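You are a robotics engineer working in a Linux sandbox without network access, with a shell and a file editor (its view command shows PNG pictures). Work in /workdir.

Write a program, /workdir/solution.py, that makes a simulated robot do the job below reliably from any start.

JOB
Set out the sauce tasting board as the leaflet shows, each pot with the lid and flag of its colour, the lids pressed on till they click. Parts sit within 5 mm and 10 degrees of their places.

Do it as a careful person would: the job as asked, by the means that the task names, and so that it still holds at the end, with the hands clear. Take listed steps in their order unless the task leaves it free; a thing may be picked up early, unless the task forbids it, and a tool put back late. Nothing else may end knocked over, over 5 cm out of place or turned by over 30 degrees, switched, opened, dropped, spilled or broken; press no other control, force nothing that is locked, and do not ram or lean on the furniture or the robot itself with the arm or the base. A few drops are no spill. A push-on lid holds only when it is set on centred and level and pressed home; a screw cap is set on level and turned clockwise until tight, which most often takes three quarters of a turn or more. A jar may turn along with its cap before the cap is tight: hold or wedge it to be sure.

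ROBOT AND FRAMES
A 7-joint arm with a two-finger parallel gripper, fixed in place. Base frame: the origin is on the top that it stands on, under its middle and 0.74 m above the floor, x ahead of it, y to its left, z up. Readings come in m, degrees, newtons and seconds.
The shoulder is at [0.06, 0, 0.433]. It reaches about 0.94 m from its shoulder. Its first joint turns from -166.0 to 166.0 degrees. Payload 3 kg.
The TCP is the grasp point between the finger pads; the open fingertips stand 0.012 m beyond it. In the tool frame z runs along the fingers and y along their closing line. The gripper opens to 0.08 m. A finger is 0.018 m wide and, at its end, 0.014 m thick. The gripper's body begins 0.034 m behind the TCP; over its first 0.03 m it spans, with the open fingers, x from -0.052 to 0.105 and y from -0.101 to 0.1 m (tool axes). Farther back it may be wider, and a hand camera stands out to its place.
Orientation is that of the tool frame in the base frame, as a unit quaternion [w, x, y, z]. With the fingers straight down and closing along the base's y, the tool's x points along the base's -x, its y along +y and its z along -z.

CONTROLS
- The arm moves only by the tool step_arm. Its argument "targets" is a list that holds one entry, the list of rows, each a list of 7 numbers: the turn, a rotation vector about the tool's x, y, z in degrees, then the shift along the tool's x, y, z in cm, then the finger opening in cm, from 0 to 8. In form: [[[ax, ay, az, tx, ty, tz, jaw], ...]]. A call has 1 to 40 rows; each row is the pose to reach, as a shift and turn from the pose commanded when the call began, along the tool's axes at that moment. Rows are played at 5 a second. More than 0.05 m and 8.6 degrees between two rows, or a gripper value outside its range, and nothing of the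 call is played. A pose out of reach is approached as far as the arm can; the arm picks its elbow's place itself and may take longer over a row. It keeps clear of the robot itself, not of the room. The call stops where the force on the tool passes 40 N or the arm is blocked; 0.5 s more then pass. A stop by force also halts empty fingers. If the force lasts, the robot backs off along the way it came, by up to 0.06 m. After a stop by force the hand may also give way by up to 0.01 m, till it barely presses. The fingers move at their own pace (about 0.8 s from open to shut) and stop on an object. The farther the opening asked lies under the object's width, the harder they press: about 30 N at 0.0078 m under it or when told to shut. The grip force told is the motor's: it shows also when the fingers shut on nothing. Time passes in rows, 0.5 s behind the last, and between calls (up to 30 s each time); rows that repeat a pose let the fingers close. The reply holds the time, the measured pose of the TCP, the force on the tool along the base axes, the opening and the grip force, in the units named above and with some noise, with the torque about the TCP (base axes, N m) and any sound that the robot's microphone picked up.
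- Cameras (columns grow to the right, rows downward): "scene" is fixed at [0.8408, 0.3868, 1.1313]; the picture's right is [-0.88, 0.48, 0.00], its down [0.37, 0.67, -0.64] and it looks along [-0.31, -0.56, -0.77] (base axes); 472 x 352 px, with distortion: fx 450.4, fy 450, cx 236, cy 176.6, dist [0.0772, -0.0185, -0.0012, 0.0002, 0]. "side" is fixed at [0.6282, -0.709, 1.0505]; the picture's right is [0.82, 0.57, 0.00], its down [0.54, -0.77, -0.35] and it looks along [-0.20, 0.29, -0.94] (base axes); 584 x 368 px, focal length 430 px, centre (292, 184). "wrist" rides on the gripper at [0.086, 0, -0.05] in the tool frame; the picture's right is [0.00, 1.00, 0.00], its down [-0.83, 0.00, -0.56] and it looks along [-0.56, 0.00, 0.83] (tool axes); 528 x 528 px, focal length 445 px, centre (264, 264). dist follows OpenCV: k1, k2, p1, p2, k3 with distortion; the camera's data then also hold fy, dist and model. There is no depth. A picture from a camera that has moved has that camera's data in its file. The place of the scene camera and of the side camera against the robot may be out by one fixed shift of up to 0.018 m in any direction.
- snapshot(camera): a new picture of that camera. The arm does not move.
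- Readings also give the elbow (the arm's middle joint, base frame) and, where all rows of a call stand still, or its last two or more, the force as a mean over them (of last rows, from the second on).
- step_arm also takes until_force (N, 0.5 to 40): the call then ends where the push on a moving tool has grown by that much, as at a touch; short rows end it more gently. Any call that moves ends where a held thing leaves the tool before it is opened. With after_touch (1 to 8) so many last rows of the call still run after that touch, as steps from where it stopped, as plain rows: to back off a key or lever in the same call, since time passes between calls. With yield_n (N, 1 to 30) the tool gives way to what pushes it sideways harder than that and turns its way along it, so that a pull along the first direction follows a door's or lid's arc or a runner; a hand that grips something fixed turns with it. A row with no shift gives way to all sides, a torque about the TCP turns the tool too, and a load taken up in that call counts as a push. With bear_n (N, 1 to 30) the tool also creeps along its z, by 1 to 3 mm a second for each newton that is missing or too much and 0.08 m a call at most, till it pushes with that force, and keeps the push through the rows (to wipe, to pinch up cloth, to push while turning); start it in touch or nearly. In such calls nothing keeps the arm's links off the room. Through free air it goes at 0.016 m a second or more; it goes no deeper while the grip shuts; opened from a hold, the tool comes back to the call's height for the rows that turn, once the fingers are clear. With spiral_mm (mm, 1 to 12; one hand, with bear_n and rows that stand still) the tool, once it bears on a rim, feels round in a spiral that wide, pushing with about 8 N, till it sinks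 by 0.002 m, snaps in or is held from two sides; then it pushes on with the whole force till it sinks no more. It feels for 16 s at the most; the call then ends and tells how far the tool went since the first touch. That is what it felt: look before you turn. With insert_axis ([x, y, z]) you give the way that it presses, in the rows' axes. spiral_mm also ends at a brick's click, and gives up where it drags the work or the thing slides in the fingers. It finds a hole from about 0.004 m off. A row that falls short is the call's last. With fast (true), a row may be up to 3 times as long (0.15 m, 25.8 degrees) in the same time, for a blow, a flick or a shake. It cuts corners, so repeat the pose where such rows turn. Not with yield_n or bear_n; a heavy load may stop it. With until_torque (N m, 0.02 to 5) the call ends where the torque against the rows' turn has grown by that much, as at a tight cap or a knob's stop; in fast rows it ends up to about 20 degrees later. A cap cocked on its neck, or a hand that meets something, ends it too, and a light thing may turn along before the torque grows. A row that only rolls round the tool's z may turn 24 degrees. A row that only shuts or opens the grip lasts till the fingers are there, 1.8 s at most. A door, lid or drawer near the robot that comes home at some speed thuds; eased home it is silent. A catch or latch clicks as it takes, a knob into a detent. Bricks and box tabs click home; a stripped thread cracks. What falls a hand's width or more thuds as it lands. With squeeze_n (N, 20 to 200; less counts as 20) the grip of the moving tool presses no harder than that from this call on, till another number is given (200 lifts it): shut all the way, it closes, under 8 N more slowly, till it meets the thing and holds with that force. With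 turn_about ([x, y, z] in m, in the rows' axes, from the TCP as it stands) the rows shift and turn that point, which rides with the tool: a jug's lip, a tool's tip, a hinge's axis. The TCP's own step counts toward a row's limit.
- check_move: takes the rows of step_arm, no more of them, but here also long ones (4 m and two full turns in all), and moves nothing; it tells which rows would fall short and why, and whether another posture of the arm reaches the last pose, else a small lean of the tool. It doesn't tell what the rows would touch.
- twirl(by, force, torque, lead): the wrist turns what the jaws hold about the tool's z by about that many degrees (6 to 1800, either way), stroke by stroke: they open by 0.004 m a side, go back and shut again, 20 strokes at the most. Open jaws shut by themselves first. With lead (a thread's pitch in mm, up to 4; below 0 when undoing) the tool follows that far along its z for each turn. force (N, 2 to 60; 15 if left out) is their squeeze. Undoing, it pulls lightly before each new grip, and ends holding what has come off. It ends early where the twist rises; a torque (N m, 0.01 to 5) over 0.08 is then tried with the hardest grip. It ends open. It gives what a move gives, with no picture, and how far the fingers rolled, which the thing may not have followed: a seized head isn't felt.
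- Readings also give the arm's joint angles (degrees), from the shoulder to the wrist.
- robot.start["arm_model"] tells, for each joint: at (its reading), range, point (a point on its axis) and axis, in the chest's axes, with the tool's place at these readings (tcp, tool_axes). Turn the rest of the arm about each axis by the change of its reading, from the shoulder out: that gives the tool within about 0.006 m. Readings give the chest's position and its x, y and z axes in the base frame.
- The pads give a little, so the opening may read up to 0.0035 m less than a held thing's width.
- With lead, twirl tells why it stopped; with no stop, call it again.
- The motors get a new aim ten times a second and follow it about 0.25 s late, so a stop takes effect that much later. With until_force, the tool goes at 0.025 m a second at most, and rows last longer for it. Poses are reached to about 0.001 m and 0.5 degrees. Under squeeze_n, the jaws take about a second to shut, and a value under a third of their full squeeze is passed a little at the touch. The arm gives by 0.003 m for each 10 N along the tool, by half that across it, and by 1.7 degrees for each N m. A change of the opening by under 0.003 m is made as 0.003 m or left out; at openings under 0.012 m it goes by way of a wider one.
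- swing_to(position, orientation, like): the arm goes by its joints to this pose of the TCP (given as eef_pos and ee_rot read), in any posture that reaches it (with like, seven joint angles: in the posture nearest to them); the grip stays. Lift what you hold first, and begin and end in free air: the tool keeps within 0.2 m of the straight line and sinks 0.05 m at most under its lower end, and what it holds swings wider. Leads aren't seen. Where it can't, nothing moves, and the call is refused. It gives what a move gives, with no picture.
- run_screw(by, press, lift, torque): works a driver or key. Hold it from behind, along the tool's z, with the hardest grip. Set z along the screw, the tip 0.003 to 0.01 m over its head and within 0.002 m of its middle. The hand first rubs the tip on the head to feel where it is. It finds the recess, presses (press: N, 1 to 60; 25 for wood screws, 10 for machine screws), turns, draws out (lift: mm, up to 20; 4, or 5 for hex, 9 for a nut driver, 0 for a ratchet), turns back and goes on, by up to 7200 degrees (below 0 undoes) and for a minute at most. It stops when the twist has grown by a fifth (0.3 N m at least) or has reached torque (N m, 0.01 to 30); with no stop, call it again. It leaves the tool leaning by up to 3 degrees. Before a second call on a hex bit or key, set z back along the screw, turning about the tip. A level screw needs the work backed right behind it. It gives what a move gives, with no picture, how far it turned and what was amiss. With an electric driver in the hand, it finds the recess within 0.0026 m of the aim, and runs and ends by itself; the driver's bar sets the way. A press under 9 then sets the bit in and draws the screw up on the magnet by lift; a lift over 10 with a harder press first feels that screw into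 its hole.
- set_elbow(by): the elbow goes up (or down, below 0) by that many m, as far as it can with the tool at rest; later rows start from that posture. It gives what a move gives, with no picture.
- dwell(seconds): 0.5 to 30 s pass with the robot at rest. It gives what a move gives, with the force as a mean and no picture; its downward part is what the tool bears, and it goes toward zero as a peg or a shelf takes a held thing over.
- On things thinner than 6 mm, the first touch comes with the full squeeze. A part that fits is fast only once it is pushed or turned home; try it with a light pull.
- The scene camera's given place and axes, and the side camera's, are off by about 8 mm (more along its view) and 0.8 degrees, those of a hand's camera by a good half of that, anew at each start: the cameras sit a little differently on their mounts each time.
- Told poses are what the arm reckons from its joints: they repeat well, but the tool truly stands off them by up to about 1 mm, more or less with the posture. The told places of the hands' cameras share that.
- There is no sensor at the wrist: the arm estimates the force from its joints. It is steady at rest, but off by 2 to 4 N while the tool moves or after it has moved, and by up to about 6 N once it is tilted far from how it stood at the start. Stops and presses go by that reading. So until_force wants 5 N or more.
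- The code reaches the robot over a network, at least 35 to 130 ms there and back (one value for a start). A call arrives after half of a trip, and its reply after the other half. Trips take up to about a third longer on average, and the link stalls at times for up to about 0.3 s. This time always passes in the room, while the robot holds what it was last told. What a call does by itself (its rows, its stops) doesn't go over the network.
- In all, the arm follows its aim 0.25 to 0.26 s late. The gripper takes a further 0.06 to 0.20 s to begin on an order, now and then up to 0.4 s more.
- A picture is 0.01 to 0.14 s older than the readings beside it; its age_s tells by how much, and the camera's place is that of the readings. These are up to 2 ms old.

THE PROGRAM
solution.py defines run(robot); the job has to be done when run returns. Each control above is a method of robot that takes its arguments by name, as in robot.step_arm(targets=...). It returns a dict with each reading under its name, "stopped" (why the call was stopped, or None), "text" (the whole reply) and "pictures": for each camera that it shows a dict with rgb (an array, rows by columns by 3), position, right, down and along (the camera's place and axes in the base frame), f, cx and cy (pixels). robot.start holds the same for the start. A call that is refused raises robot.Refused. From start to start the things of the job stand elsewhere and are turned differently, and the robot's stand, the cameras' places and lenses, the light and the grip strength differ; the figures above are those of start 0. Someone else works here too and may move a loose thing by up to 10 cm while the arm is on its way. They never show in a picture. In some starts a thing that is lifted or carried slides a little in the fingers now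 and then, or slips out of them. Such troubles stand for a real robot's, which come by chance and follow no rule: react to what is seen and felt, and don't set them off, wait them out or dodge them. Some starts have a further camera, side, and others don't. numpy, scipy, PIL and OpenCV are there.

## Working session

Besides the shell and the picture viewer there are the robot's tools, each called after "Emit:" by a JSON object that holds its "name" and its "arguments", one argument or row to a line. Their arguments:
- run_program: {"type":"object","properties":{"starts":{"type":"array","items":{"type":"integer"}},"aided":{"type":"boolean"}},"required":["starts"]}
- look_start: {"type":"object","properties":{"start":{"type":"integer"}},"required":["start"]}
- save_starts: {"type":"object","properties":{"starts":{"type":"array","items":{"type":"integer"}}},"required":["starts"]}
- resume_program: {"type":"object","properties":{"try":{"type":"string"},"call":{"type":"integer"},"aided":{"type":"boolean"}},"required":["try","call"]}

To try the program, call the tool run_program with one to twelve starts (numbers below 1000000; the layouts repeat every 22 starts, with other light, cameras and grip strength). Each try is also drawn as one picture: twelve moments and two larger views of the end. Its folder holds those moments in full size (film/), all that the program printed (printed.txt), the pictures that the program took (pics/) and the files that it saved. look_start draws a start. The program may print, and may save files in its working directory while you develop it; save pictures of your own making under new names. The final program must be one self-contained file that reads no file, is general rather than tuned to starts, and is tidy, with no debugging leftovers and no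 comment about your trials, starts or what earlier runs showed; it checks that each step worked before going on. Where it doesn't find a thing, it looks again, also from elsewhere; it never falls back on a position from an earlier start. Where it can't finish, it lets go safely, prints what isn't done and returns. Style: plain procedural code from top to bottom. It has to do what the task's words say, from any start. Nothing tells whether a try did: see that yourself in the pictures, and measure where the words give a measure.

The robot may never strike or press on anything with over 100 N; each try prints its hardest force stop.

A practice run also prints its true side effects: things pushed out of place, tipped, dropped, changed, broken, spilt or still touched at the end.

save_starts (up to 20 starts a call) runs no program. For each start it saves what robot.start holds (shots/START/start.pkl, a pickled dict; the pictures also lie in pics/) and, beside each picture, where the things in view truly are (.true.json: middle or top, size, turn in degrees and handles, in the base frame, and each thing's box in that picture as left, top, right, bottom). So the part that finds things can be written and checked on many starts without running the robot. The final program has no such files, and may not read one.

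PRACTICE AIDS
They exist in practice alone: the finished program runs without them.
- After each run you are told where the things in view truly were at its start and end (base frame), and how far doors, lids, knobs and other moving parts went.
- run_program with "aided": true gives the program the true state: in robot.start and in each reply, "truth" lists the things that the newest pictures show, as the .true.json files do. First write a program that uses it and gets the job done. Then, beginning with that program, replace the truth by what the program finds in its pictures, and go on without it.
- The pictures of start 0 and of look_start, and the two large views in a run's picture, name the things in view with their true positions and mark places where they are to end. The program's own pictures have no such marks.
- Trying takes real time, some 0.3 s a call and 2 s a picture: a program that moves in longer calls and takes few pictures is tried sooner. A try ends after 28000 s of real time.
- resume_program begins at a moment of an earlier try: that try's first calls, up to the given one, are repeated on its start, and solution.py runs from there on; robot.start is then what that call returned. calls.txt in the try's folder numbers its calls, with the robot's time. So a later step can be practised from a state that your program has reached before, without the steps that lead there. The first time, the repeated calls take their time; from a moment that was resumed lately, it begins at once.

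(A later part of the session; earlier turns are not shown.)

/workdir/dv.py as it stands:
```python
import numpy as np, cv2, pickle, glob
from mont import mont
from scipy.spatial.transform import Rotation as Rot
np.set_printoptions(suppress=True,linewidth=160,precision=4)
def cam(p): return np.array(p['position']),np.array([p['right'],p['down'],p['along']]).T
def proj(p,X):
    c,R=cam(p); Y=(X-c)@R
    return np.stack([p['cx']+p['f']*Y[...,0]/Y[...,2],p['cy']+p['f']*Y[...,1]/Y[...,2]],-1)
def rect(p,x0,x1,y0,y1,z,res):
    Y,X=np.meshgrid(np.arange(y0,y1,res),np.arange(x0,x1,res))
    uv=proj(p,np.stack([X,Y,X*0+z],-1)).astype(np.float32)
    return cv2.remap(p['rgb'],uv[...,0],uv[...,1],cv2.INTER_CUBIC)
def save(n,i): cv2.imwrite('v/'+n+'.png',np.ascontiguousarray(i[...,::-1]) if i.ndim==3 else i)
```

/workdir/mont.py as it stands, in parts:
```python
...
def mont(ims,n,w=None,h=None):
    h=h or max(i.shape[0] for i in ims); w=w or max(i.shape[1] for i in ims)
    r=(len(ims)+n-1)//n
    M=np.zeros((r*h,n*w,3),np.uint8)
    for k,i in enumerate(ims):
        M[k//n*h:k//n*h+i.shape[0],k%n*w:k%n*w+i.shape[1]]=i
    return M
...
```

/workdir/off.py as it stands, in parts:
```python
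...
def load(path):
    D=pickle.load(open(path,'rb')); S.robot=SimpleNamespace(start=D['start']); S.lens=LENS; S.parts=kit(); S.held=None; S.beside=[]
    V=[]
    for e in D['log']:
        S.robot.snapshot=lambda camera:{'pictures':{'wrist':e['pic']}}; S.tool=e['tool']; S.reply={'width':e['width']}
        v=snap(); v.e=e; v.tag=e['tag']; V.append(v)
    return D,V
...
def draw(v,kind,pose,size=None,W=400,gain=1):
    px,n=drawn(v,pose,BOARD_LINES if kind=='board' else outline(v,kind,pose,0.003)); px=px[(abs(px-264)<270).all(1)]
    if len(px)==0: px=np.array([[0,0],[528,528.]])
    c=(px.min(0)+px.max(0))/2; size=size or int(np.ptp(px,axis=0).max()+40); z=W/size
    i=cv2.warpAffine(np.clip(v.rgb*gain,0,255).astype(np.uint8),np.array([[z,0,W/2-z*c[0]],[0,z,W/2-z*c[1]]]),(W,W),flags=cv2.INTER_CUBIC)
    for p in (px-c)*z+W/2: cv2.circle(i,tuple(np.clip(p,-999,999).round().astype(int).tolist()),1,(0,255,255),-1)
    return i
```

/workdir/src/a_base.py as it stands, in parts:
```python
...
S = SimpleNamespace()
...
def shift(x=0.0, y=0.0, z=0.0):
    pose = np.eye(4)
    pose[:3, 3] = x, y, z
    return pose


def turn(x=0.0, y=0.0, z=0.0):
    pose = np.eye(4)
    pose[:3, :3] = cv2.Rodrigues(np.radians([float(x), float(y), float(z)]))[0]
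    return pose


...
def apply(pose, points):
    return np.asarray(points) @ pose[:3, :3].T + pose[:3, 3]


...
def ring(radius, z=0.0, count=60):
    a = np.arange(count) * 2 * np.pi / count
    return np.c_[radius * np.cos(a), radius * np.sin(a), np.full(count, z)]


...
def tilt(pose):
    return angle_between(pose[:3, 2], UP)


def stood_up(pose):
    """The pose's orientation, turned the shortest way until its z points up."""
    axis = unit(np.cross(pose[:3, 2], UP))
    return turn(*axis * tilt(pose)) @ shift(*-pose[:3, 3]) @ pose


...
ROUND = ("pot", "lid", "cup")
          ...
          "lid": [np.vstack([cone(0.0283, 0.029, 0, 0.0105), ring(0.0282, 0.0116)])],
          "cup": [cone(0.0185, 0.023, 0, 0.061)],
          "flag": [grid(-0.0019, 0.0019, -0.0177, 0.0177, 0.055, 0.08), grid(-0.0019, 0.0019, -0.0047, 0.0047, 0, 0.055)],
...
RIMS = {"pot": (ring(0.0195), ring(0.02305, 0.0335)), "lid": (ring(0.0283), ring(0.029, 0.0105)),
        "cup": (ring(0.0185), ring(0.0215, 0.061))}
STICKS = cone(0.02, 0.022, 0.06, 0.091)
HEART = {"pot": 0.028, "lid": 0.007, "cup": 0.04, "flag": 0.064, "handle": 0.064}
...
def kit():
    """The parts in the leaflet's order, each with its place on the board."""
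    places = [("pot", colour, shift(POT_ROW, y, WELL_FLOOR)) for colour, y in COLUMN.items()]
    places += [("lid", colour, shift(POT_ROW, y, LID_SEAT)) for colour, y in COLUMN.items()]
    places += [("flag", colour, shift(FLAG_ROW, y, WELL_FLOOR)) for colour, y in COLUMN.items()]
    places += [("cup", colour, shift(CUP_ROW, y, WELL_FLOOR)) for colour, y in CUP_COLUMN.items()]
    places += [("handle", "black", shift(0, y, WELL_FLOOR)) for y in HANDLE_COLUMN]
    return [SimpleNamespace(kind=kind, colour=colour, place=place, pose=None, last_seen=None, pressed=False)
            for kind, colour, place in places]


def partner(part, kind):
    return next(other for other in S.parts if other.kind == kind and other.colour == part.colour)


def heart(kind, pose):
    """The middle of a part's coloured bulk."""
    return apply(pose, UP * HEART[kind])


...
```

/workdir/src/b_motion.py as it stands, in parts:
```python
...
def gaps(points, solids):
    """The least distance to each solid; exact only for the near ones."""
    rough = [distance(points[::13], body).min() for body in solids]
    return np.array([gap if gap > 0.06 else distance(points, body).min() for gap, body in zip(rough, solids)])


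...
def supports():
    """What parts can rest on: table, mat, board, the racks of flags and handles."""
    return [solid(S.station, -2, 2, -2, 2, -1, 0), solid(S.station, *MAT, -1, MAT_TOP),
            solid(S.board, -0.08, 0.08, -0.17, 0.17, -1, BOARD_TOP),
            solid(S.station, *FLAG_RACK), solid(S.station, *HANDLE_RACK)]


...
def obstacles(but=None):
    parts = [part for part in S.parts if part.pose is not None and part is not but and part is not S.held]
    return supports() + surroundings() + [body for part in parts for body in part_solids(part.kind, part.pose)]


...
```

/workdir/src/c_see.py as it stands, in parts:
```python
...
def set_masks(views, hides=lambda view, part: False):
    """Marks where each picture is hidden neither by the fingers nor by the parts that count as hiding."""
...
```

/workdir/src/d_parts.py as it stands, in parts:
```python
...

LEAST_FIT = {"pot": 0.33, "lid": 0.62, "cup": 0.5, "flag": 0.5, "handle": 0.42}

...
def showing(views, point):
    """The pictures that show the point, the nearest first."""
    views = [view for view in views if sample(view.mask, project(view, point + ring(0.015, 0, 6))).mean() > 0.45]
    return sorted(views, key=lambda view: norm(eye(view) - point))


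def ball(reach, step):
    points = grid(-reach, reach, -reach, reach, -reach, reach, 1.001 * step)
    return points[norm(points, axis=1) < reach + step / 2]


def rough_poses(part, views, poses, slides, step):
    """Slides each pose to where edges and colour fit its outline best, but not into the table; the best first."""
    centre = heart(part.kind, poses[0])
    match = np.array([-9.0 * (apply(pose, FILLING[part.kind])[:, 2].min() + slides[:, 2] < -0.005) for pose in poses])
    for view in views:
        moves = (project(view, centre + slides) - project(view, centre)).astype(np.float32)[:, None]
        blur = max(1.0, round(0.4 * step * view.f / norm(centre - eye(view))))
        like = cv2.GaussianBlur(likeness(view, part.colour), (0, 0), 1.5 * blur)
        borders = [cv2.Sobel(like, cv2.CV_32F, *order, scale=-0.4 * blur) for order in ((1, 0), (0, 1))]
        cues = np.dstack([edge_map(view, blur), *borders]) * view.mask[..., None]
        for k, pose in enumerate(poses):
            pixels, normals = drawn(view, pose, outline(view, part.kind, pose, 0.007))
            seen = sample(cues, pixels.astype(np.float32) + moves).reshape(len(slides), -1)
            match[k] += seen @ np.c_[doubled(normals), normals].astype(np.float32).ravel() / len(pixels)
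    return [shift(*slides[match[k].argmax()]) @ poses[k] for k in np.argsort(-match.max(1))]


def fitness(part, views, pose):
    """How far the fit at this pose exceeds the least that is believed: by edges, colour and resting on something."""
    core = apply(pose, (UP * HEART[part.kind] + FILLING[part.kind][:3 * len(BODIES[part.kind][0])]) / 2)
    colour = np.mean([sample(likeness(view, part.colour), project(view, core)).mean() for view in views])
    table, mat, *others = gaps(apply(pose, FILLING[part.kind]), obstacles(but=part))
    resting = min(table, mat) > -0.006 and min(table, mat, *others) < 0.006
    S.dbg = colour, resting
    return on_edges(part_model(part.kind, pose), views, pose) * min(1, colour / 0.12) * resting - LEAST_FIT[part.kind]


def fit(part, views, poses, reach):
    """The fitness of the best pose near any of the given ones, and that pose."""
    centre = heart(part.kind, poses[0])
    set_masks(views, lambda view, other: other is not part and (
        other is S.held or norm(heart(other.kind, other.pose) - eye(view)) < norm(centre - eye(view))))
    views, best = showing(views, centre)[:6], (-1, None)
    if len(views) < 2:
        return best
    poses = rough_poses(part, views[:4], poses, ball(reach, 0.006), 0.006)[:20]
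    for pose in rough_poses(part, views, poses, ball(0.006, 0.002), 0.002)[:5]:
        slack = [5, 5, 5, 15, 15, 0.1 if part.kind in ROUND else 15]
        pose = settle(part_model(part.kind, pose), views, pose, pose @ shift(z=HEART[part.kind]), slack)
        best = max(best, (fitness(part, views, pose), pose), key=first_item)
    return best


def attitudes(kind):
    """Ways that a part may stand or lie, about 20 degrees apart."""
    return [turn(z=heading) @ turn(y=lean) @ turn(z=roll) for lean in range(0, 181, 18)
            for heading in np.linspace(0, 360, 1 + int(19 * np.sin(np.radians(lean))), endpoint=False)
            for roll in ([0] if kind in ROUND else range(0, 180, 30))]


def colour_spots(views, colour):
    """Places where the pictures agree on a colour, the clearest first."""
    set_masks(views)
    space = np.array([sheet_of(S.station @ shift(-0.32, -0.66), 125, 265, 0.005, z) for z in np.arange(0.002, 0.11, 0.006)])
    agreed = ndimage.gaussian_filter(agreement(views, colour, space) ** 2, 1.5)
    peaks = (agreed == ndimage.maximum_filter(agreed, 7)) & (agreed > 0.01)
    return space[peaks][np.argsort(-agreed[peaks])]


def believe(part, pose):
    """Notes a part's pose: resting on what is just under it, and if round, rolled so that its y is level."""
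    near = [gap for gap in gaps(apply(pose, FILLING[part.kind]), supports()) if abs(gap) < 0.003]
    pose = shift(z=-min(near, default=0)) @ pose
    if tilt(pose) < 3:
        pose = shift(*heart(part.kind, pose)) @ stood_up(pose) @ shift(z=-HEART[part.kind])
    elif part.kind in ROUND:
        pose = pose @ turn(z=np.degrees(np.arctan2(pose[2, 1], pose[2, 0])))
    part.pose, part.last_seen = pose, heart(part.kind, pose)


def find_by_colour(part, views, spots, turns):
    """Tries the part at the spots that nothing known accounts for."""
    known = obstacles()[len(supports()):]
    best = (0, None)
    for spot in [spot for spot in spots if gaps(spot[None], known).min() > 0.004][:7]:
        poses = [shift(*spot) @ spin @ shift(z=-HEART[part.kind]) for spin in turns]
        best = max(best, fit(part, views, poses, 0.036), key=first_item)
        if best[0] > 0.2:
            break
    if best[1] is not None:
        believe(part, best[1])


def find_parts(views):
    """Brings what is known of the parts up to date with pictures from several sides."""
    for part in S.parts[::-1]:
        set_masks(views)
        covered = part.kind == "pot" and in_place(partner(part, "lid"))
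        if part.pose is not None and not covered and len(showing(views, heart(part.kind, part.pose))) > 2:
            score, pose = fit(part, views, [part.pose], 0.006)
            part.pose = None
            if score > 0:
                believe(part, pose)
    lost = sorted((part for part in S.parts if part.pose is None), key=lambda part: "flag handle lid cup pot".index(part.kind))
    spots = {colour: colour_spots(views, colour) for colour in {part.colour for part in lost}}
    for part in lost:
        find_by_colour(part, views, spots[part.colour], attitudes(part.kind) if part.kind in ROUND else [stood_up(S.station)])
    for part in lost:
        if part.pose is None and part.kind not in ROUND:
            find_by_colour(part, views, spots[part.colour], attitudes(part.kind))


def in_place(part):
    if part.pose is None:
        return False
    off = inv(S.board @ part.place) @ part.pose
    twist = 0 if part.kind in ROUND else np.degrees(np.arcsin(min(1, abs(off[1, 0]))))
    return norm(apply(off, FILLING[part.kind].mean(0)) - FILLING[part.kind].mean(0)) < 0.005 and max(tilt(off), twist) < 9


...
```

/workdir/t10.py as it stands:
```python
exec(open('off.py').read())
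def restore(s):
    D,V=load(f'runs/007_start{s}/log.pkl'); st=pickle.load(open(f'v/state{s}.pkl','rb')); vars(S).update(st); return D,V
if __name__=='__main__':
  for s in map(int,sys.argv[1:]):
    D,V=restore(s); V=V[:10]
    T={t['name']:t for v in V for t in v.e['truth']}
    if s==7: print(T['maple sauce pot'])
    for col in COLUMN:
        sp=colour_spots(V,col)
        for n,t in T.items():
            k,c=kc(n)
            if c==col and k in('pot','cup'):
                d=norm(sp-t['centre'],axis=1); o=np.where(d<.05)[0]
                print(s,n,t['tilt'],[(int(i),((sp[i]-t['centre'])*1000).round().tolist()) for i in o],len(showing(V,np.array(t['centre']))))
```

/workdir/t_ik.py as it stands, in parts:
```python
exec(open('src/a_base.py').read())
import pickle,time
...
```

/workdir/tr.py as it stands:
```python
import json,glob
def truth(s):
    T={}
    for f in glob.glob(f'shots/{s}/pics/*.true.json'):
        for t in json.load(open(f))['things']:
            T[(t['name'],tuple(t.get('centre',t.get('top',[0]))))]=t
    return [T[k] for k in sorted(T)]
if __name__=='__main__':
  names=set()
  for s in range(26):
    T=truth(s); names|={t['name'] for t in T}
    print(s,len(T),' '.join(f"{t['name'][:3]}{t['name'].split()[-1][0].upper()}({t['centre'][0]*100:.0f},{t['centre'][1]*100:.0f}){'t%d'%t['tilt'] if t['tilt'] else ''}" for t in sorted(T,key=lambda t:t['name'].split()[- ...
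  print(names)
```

View /workdir/v/a.png

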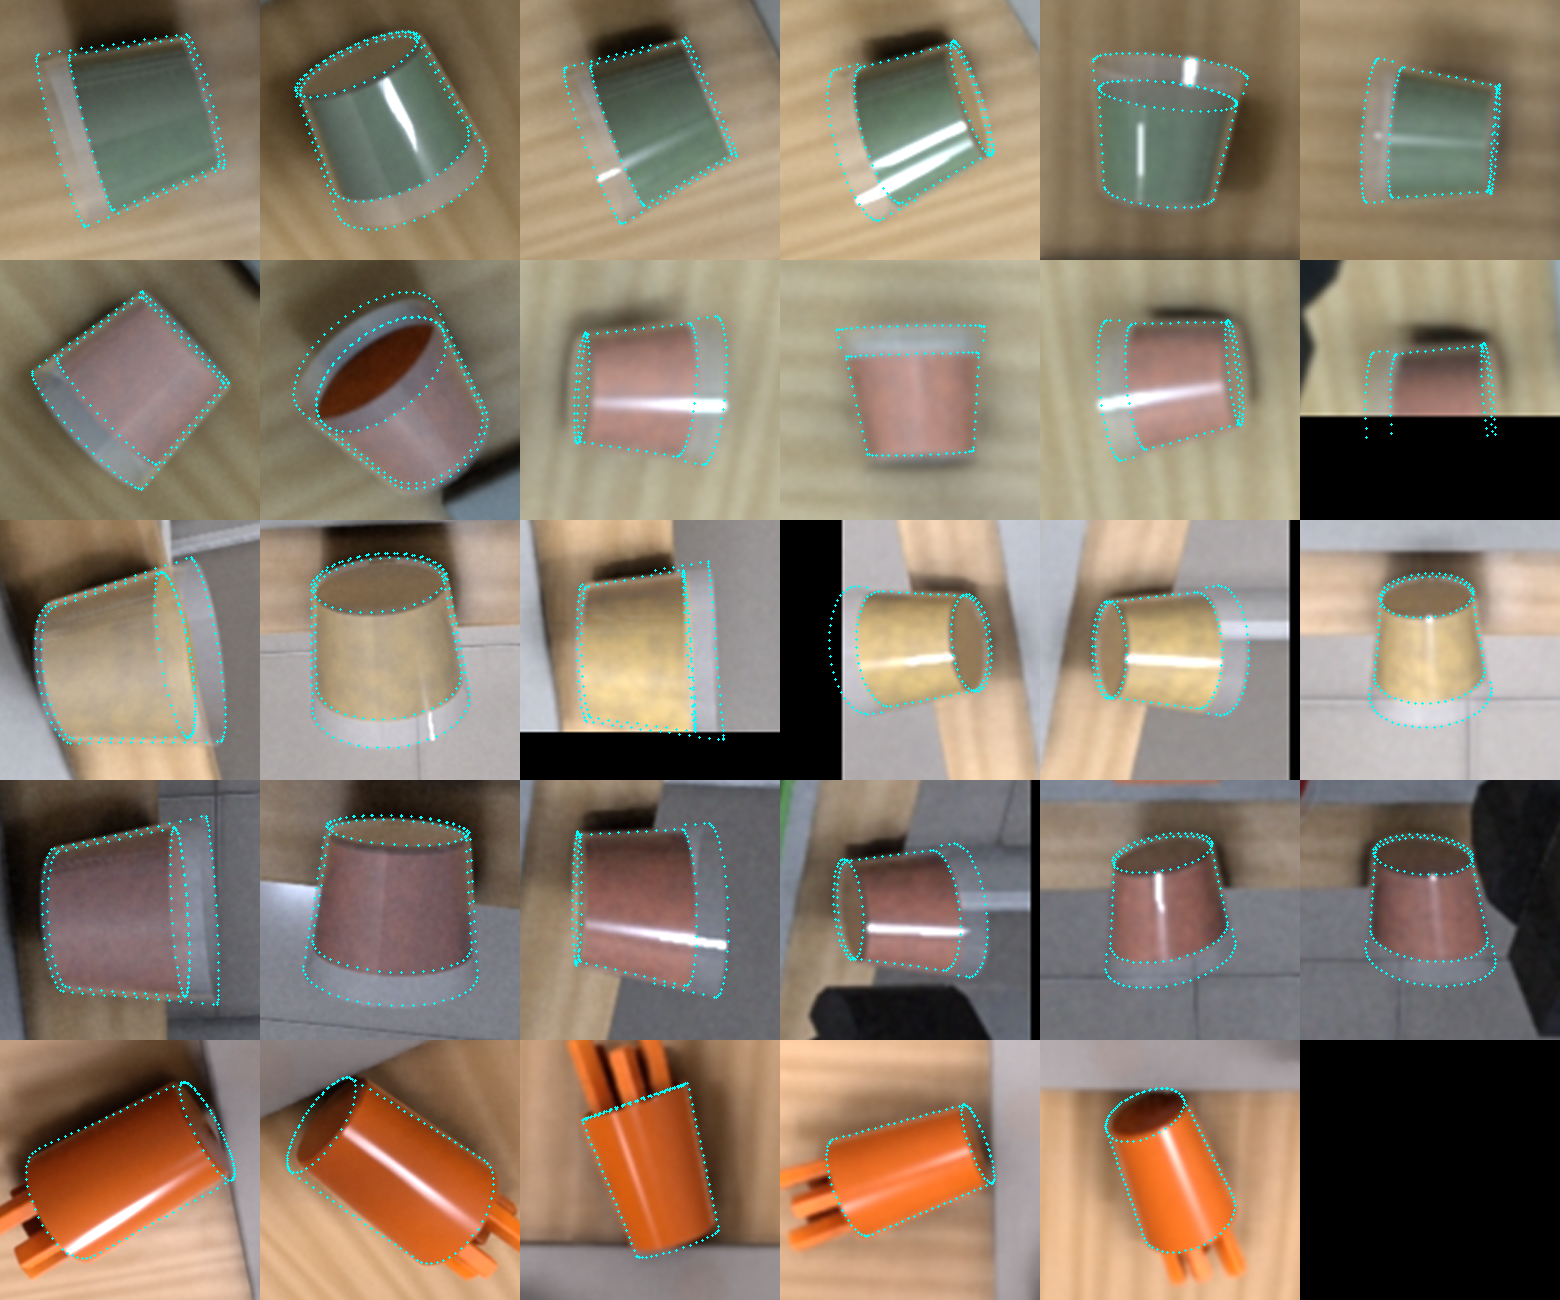

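```bash
cd /workdir && python3 - <<'E'
p='src/a_base.py'; s=open(p).read()
s=s.replace('0, 0.061)]','0, 0.06)]').replace('ring(0.0215, 0.061)','ring(0.0215, 0.06)')
s=s.replace('pose=None, last_seen=None, pressed=False','pose=None, hints=[], pressed=False')
open(p,'w').write(s)
p='src/d_parts.py'; s=open(p).read()
a=s.index('def attitudes'); b=s.index('def colour_spots')
s=s[:a]+'''def attitudes(kind, leans=range(0, 181, 18)):
    """Ways that a part may stand or lie, about 18 degrees apart."""
    return [turn(z=heading) @ turn(y=lean) @ turn(z=roll) for lean in leans
            for heading in np.linspace(0, 360, 1 + int(20 * np.sin(np.radians(lean))), endpoint=False)
            for roll in ([0] if kind in ROUND else range(0, 180, 30))]


def usual_attitudes(kind):
    """Upright, tipped by the mat's edge or on its side; flags and handles as a rack holds them."""
    leans = {"pot": (0, 20, 82), "lid": (0, 15), "cup": (0, 18, 86)}
    return attitudes(kind, leans[kind]) if kind in ROUND else [stood_up(S.station)]


'''+s[b:]
s=s.replace("if abs(gap) < 0.003]","if abs(gap) < 0.004]").replace("part.pose, part.last_seen = pose, heart(part.kind, pose)","part.pose, part.hints = pose, [heart(part.kind, pose)]")
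s=s.replace("if tilt(pose) < 3:","if tilt(pose) < 5:")
a=s.index('def find_by_colour'); b=s.index('def in_place')
s=s[:a]+'''def find_by_colour(part, views, spots, turns):
    """Tries the part at the spots that nothing known accounts for. Near misses are kept as hints."""
    known, fits = obstacles()[len(supports()):], []
    for spot in [spot for spot in spots if gaps(spot[None], known).min() > 0.004][:7]:
        fits.append(fit(part, views, [shift(*spot) @ spin @ shift(z=-HEART[part.kind]) for spin in turns], 0.036))
        if fits[-1][0] > 0.1:
            break
    fits.sort(key=first_item, reverse=True)
    part.hints = [heart(part.kind, pose) for score, pose in fits[:3] if score > -0.3]
    if fits and fits[0][0] > 0:
        believe(part, fits[0][1])


def find_parts(views):
    """Brings what is known of the parts up to date with pictures from several sides."""
    for part in S.parts[::-1]:
        set_masks(views)
        covered = part.kind == "pot" and in_place(partner(part, "lid"))
        if part.pose is not None and not covered and len(showing(views, heart(part.kind, part.pose))) > 2:
            score, pose = fit(part, views, [part.pose], 0.006)
            part.pose = None
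            if score > 0:
                believe(part, pose)
    lost = sorted((part for part in S.parts if part.pose is None), key=lambda part: "lid cup flag handle pot".index(part.kind))
    spots = {colour: colour_spots(views, colour) for colour in {part.colour for part in lost}}
    for ways in (usual_attitudes, attitudes):
        for part in lost:
            if part.pose is None:
                find_by_colour(part, views, spots[part.colour], ways(part.kind))


'''+s[b:]
s=s.replace('''    resting = min(table, mat) > -0.006 and min(table, mat, *others) < 0.006
''','''    resting = min(table, mat) > -0.006 and min(table, mat, *others) < 0.006
''')
s=s.replace('LEAST_FIT = {"pot": 0.33, "lid": 0.62, "cup": 0.5, "flag": 0.5, "handle": 0.42}','LEAST_FIT = {"pot": 0.48, "lid": 0.75, "cup": 0.58, "flag": 0.58, "handle": 0.55}')
open(p,'w').write(s)
E
(timeout 570 python3 -u t5.py 0 1 2 4 5 6 > o1.txt 2>&1 &  timeout 570 python3 -u t5.py 7 8 9 10 11 12 > o2.txt 2>&1; wait); cat o1.txt o2.txt
```

```text
0 0.75 True [ 275.67 -359.64   -0.38] leaf [-144.  -48.   -0.] 5.0 2.6s 9.3s
   yP .28 oP -1.00 .30 rP -1.00 .22 gP .29 yL .21 oL .13 rL .17 gL -.16 .17 yF -.58 .17 oF -1.00 -.58 .20 rF -1.00 -.41 .17 gF -.58 -1.00 .17 gC -.58 -1.00 .12 oC -1.00 -.58 .26 bH .20 bH .25
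1 0.83 True [ 274.6  -360.49   -0.07] leaf [-160.  -12.    0.] -7.0 2.3s 10.6s
   yP .10 -.24 -.40 -.47 oP -1.00 .37 rP .24 gP .26 yL .22 oL .18 rL -.38 .19 gL -.75 .17 yF .18 oF -1.00 -.40 .20 rF -.37 -1.00 .22 gF -.44 .18 gC -.58 .16 oC -1.00 -.58 .26 bH -1.00 .24 bH -1.00 .26
2 0.80 True [ 275.37 -359.74   -0.14] leaf [-132.  -12.    0.] -1.0 2.3s 8.5s
   BAD green flag [-0.15  0.38 22.04] 0 0  -1.00 -0.44 0.01 -0.58
   yP .25 oP .37 rP .19 gP -1.00 .26 yL .21 oL .17 rL -.32 .20 gL .17 yF -.58 .16 oF -.58 .18 rF -.42 -1.00 .19 gC -1.00 -.29 .16 oC -.58 .24 bH .25 bH .22
4 0.77 True [ 324.88 -359.31   -0.54] leaf [-168.  -40.    0.] -3.0 2.4s 19.8s
   MISSING green flag  -0.41 -0.04 -0.39 -0.04 -0.58
   yP .25 oP -1.00 .31 rP .15 gP .17 yL .21 oL .17 rL -.39 .20 gL .15 yF -.58 .16 oF -1.00 -.58 .17 rF -.48 .18 gC -.27 .15 oC -1.00 -.58 .07 .07 -.35 -.31 -.58 bH -1.00 .22 bH -1.00 .23
5 0.72 True [ 275.09 -360.35   -0.62] leaf [-148.   -0.    0.] 7.0 2.3s 9.0s
   yP .24 oP -1.00 .24 rP -1.00 .27 gP .29 yL .22 oL .17 rL .17 gL -.31 .17 yF -.55 .19 oF -1.00 -.58 .19 rF -1.00 -.58 .17 gF -.58 -1.00 .18 gC -.10 -1.00 .18 oC -1.00 .27 bH -.55 -1.00 .26 bH -.55 -1.00 .24
6 0.79 True [ 274.47 -359.8     0.19] leaf [-168.  -36.    0.] -4.0 2.3s 8.5s
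   yP .21 oP -1.00 .29 rP .20 gP .28 yL .21 oL .17 rL .21 gL -.17 .19 yF -.46 .18 oF -1.00 -.47 .19 rF -.40 .21 gF -.58 -1.00 .18 gC -.58 -1.00 .20 oC -1.00 -.58 .23 bH .21 bH .26
7 0.80 True [ 274.27 -360.18   -0.26] leaf [-152.  -12.    0.] -8.0 2.7s 10.4s
   BAD yellow pot [-2.06 -1.21  1.03] 0 0  0.30
   BAD red lid [ 0.95 -1.34 -4.66] 9 20  0.14
   BAD green cup [-2.44 -1.19  1.87] 84 86  -1.00 -0.58 0.08 -0.38 -0.58 -0.58
   oP .16 rP .30 gP -1.00 .30 yL .21 oL .18 gL .18 yF -.34 .18 oF -.46 .18 rF -.58 .20 gF -1.00 -.47 .17 oC -.58 .22 bH .23 bH .23
8 0.84 True [410.02 325.03  -0.59] leaf [-148.    0.    0.] -3.0 2.5s 12.0s
   yP .29 oP -1.00 .31 rP .32 gP .28 yL .21 oL .19 rL -.24 .20 gL -.20 .18 yF -.58 .17 oF -1.00 -.58 .19 rF -.58 -1.00 .21 gF -.58 -1.00 -.39 .17 gC -.58 -1.00 .19 oC -1.00 -.58 .04 -.35 -.26 -.14 -.17 bH .22 bH -1.00 .24
9 0.79 True [ 274.95 -360.41    0.1 ] leaf [-148.  -44.    0.] -2.0 2.4s 10.0s
   BAD red lid [ 0.23 -1.66 -4.  ] 10 19  0.12
   yP .27 oP -1.00 .32 rP .31 gP -1.00 .17 yL .21 oL .18 gL .17 yF -.58 .18 oF -1.00 -.58 -1.00 .19 rF -.58 .21 gF -1.00 -.43 .17 gC -1.00 -.18 .10 -.38 -.47 -.28 -.58 oC -1.00 -.58 .27 bH .22 bH .25
10 0.80 True [ 274.73 -359.67   -0.33] leaf [-172.  -44.   -0.] -5.0 2.3s 8.4s
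   yP .28 oP -1.00 .28 rP .28 gP .09 -.35 -.11 yL .21 oL .15 rL -.22 .17 gL .16 yF -.58 .18 oF -1.00 -.41 -1.00 .19 rF -.58 -1.00 .17 gF .17 gC .15 oC -1.00 -.13 .18 bH .23 bH .26
11 0.72 True [449.76 -59.3   -0.87] leaf [-152.   -8.   -0.] -3.0 2.4s 11.7s
   yP .32 oP .03 -.48 -.48 -.20 -.48 -.48 -.32 rP .19 gP -1.00 .19 yL .21 oL .16 rL -.34 .18 gL .16 yF -.58 .17 oF .19 rF -.37 -1.00 .18 gF -1.00 -.39 .15 gC -1.00 -.58 .15 oC .25 bH .22 bH .23
12 0.78 True [ 274.41 -360.83   -0.23] leaf [-132.  -20.   -0.] -0.0 2.3s 10.7s
   yP .30 oP -1.00 .07 -.48 -.48 -.48 -.33 -.48 rP -1.00 .28 gP -1.00 .20 yL .21 oL .20 rL .13 gL .16 yF -.58 .19 oF -1.00 .18 rF -1.00 -.58 .22 gF -1.00 -.43 .16 gC -1.00 -.58 .20 oC -1.00 .24 bH .26 bH -1.00 .24
```

```bash
cd /workdir && python3 - <<'E'
p='src/d_parts.py'; s=open(p).read()
s=s.replace('''def rough_poses(part, views, poses, slides, step):
    """Slides each pose to where edges and colour fit its outline best, but not into the table; the best first."""''','''def rough_poses(part, views, poses, slides, step, count):
    """The slid poses whose outlines fit edges and colour best and that are not sunk in the table."""''')
s=s.replace('''    return [shift(*slides[match[k].argmax()]) @ poses[k] for k in np.argsort(-match.max(1))]
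''','''    best = []
    while len(best) < count and match.max() > -np.inf:
        k, at = np.unravel_index(match.argmax(), match.shape)
        best.append(shift(*slides[at]) @ poses[k])
        match[k, norm(slides - slides[at], axis=1) < 0.013] = -np.inf
    return best
''')
s=s.replace("ball(reach, 0.006), 0.006)[:20]","ball(reach, 0.006), 0.006, 24)").replace("ball(0.006, 0.002), 0.002)[:5]","ball(0.006, 0.002), 0.002, 7)")
s=s.replace('"lid": (0, 15)','"lid": (0, 10, 20)').replace("1 + int(20 * np.sin(np.radians(lean)))","1 + int(20 * np.sin(np.radians(lean)) ** 0.6)").replace(", about 18 degrees apart",", at most 18 degrees apart")
open(p,'w').write(s)
E
(timeout 570 python3 -u t5.py 0 1 2 4 5 6 > o1.txt 2>&1 &  timeout 570 python3 -u t5.py 7 8 9 10 11 12 > o2.txt 2>&1; wait); cat o1.txt o2.txt | grep -v yL
```

```text
0 0.75 True [ 275.67 -359.64   -0.38] leaf [-144.  -48.   -0.] 5.0 2.5s 13.1s
1 0.83 True [ 274.6  -360.49   -0.07] leaf [-160.  -12.    0.] -7.0 2.3s 14.9s
2 0.80 True [ 275.37 -359.74   -0.14] leaf [-132.  -12.    0.] -1.0 2.3s 12.2s
4 0.77 True [ 324.88 -359.31   -0.54] leaf [-168.  -40.    0.] -3.0 2.3s 15.0s
5 0.72 True [ 275.09 -360.35   -0.62] leaf [-148.   -0.    0.] 7.0 2.3s 13.9s
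6 0.79 True [ 274.47 -359.8     0.19] leaf [-168.  -36.    0.] -4.0 2.3s 12.8s
7 0.80 True [ 274.27 -360.18   -0.26] leaf [-152.  -12.    0.] -8.0 2.5s 14.0s
   BAD yellow pot [-2.08 -1.24  0.89] 0 0  0.30
   BAD green cup [-2.33  0.31  1.99] 90 86  -1.00 -0.58 0.08 -0.39 -0.58 -0.58
8 0.84 True [410.02 325.03  -0.59] leaf [-148.    0.    0.] -3.0 2.3s 16.8s
9 0.79 True [ 274.95 -360.41    0.1 ] leaf [-148.  -44.    0.] -2.0 2.3s 11.6s
10 0.80 True [ 274.73 -359.67   -0.33] leaf [-172.  -44.   -0.] -5.0 2.3s 12.3s
11 0.72 True [449.76 -59.3   -0.87] leaf [-152.   -8.   -0.] -3.0 2.3s 16.2s
12 0.78 True [ 274.41 -360.83   -0.23] leaf [-132.  -20.   -0.] -0.0 2.3s 14.7s
   BAD red pot [-1.15 -0.94  1.72] 5 0  -1.00 0.28
```

```bash
cd /workdir && cat > t9.py <<'E'
exec(open('off.py').read())
D,V=load('runs/009_start2/log.pkl'); D2,V2=load('runs/008_start2/log.pkl')
L=[V[i] for i in (1,2,3,4,5,7,8,10,11,12,14)]+[V2[14]]
print([(v.tag,(v.tool[:3,3]*1000).round().tolist()) for v in L])
save('s',mont([cv2.resize(v.e['pic']['rgb'],None,fx=.74,fy=.74,interpolation=cv2.INTER_AREA) for v in L],4))
E
python3 t9.py; cat runs/009_start2/calls.txt | sed -n '20,24p;100,106p' | cut -c1-250
```

```text
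[('pre', [319.0, -687.0, 101.0]), ('ginger sauce pot', [317.0, -396.0, 70.0]), ('ginger sauce pot', [317.0, -396.0, 132.0]), ('pre', [470.0, -164.0, 84.0]), ('orange pot lid', [317.0, -397.0, 84.0]), ('orange pot lid', [317.0, -397.0, 70.0]), ('orange pot lid', [317.0, -396.0, 124.0]), ('pre', [439.0, -462.0, 140.0]), ('orange flag', [269.0, -396.0, 112.0]), ('orange flag', [269.0, -397.0, 92.0]), ('pre', [238.0, -120.0, 134.0]), ('board handle', [276.0, -204.0, 106.0])]
20 30.1 s step_arm
21 30.2 s snapshot
22 32.0 s step_arm
23 35.4 s step_arm
24 37.0 s step_arm
100 137.6 s step_arm
101 139.6 s step_arm
102 141.2 s step_arm
103 141.3 s check_move
104 142.5 s step_arm
105 146.9 s swing_to
106 148.8 s step_arm
```

View /workdir/v/s.png

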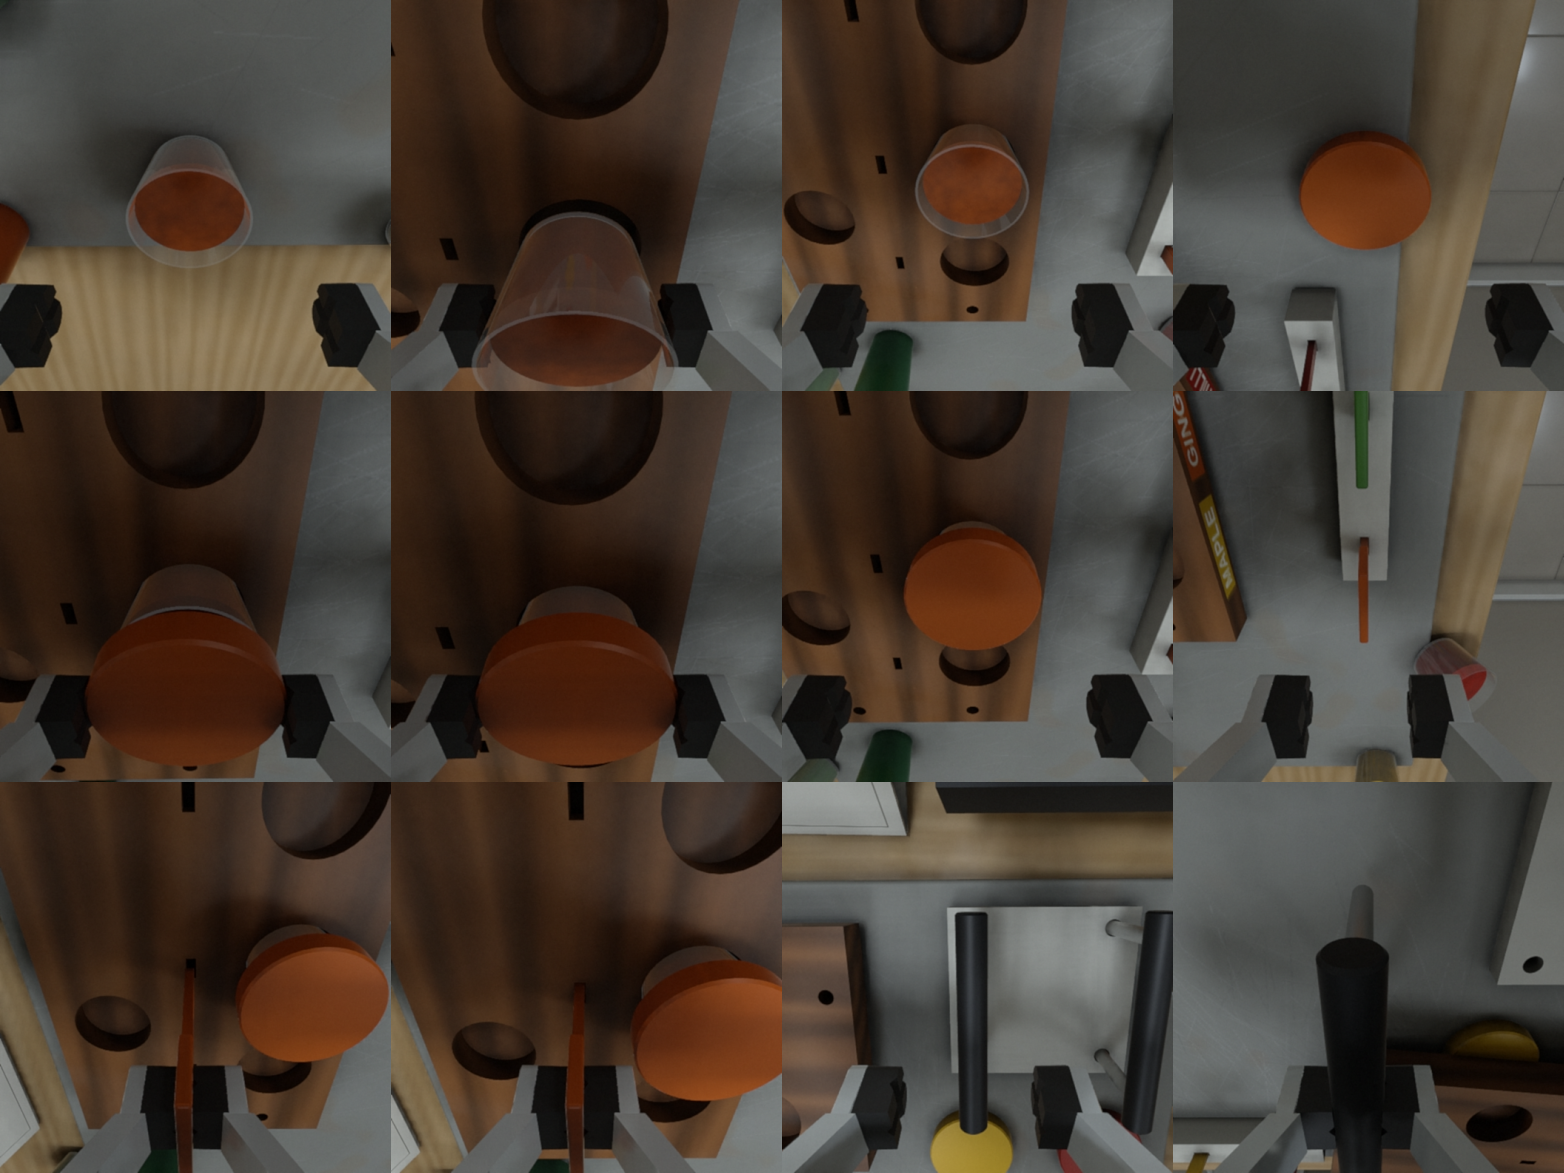

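```bash
cd /workdir && cat > t9.py <<'E'
__name__='x'; exec(open('t10.py').read())
from tr import truth
for s in (0,1,2,3,8,11,18): print(s,[(t['name'][:8],t['yaw']) for t in truth(s) if 'flag' in t['name'] or 'handle' in t['name']])
D,V=restore(7); set_masks(V); ims=[]
for p in S.parts[9:11]:
    vs=showing(V,heart('flag',p.pose))[:6]
    print([(apply(inv(p.pose),eye(v))*100).round() for v in vs])
    ims+=([draw(v,'flag',p.pose,W=250,gain=1.6) for v in vs]+[np.zeros((250,250,3),np.uint8)]*6)[:6]
save('s',mont(ims,6))
E
python3 t9.py; python3 -c "
import pickle
d=pickle.load(open('shots/0/start.pkl','rb')); print(d.keys()); print({k:v for k,v in d['pictures']['scene'].items() if k!='rgb'})"; ls runs/009_start2 runs/009_start2/pics | head -20
```

```text
0 [('board ha', 90.0), ('board ha', 90.0), ('green fl', 90.0), ('orange f', 90.0), ('red flag', 90.0), ('yellow f', 90.0)]
1 [('board ha', 90.0), ('board ha', 90.0), ('green fl', 90.0), ('orange f', 90.0), ('red flag', 90.0), ('yellow f', 90.0)]
2 [('board ha', 90.0), ('board ha', 90.0), ('green fl', 90.0), ('orange f', 90.0), ('red flag', 90.0), ('yellow f', 90.0)]
3 [('board ha', 90.0), ('board ha', 90.0), ('green fl', 90.0), ('orange f', 90.0), ('red flag', 90.0), ('yellow f', 90.0)]
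8 [('board ha', 180.0), ('board ha', 180.0), ('green fl', 180.0), ('orange f', 180.0), ('red flag', 180.0), ('yellow f', 180.0)]
11 [('board ha', 135.0), ('board ha', 135.0), ('green fl', 135.0), ('orange f', 135.0), ('red flag', 135.0), ('yellow f', 135.0)]
18 [('board ha', 90.0), ('board ha', 90.0), ('green fl', 90.0), ('orange f', 90.0), ('red flag', 90.0), ('yellow f', 90.0)]
[array([-2.,  0., 22.]), array([ 7., 11., 22.]), array([-14.,  -7.,  39.]), array([-15.,  -1.,  42.]), array([-18.,  10.,  46.]), array([-15.,  28.,  39.])]
[array([-2.,  9., 24.]), array([-8., -3., 24.]), array([-15.,   7.,  39.]), array([-10.,  -1.,  42.]), array([-18., -10.,  46.]), array([-14., -28.,  39.])]
dict_keys(['stopped', 'text', 't', 'eef_pos', 'ee_rot', 'contact_force', 'moment', 'width', 'finger_force', 'joint angles', 'elbow', 'chest position', 'chest axes', 'pictures', 'arm_model'])
{'position': array([0.8408, 0.3868, 1.1313]), 'right': array([-0.8756,  0.483 ,  0.    ]), 'down': array([ 0.3706,  0.6719, -0.6413]), 'along': array([-0.3097, -0.5615, -0.7673]), 'f': 450.4, 'cx': 236.0, 'cy': 176.6, 'fy': 450.0, 'dist': array([ 0.0772, -0.0185, -0.0012,  0.0002,  0.    ]), 'model': 'radial', 'age_s': 0.093}
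runs/009_start2:
calls.txt
film
film.png
log.pkl
out.txt
pics
printed.txt
solution.py

runs/009_start2/pics:
000_scene.json
000_scene.png
000_side.json
000_side.png
000_wrist.json
000_wrist.png
003_wrist.json
003_wrist.png
007_wrist.json
```

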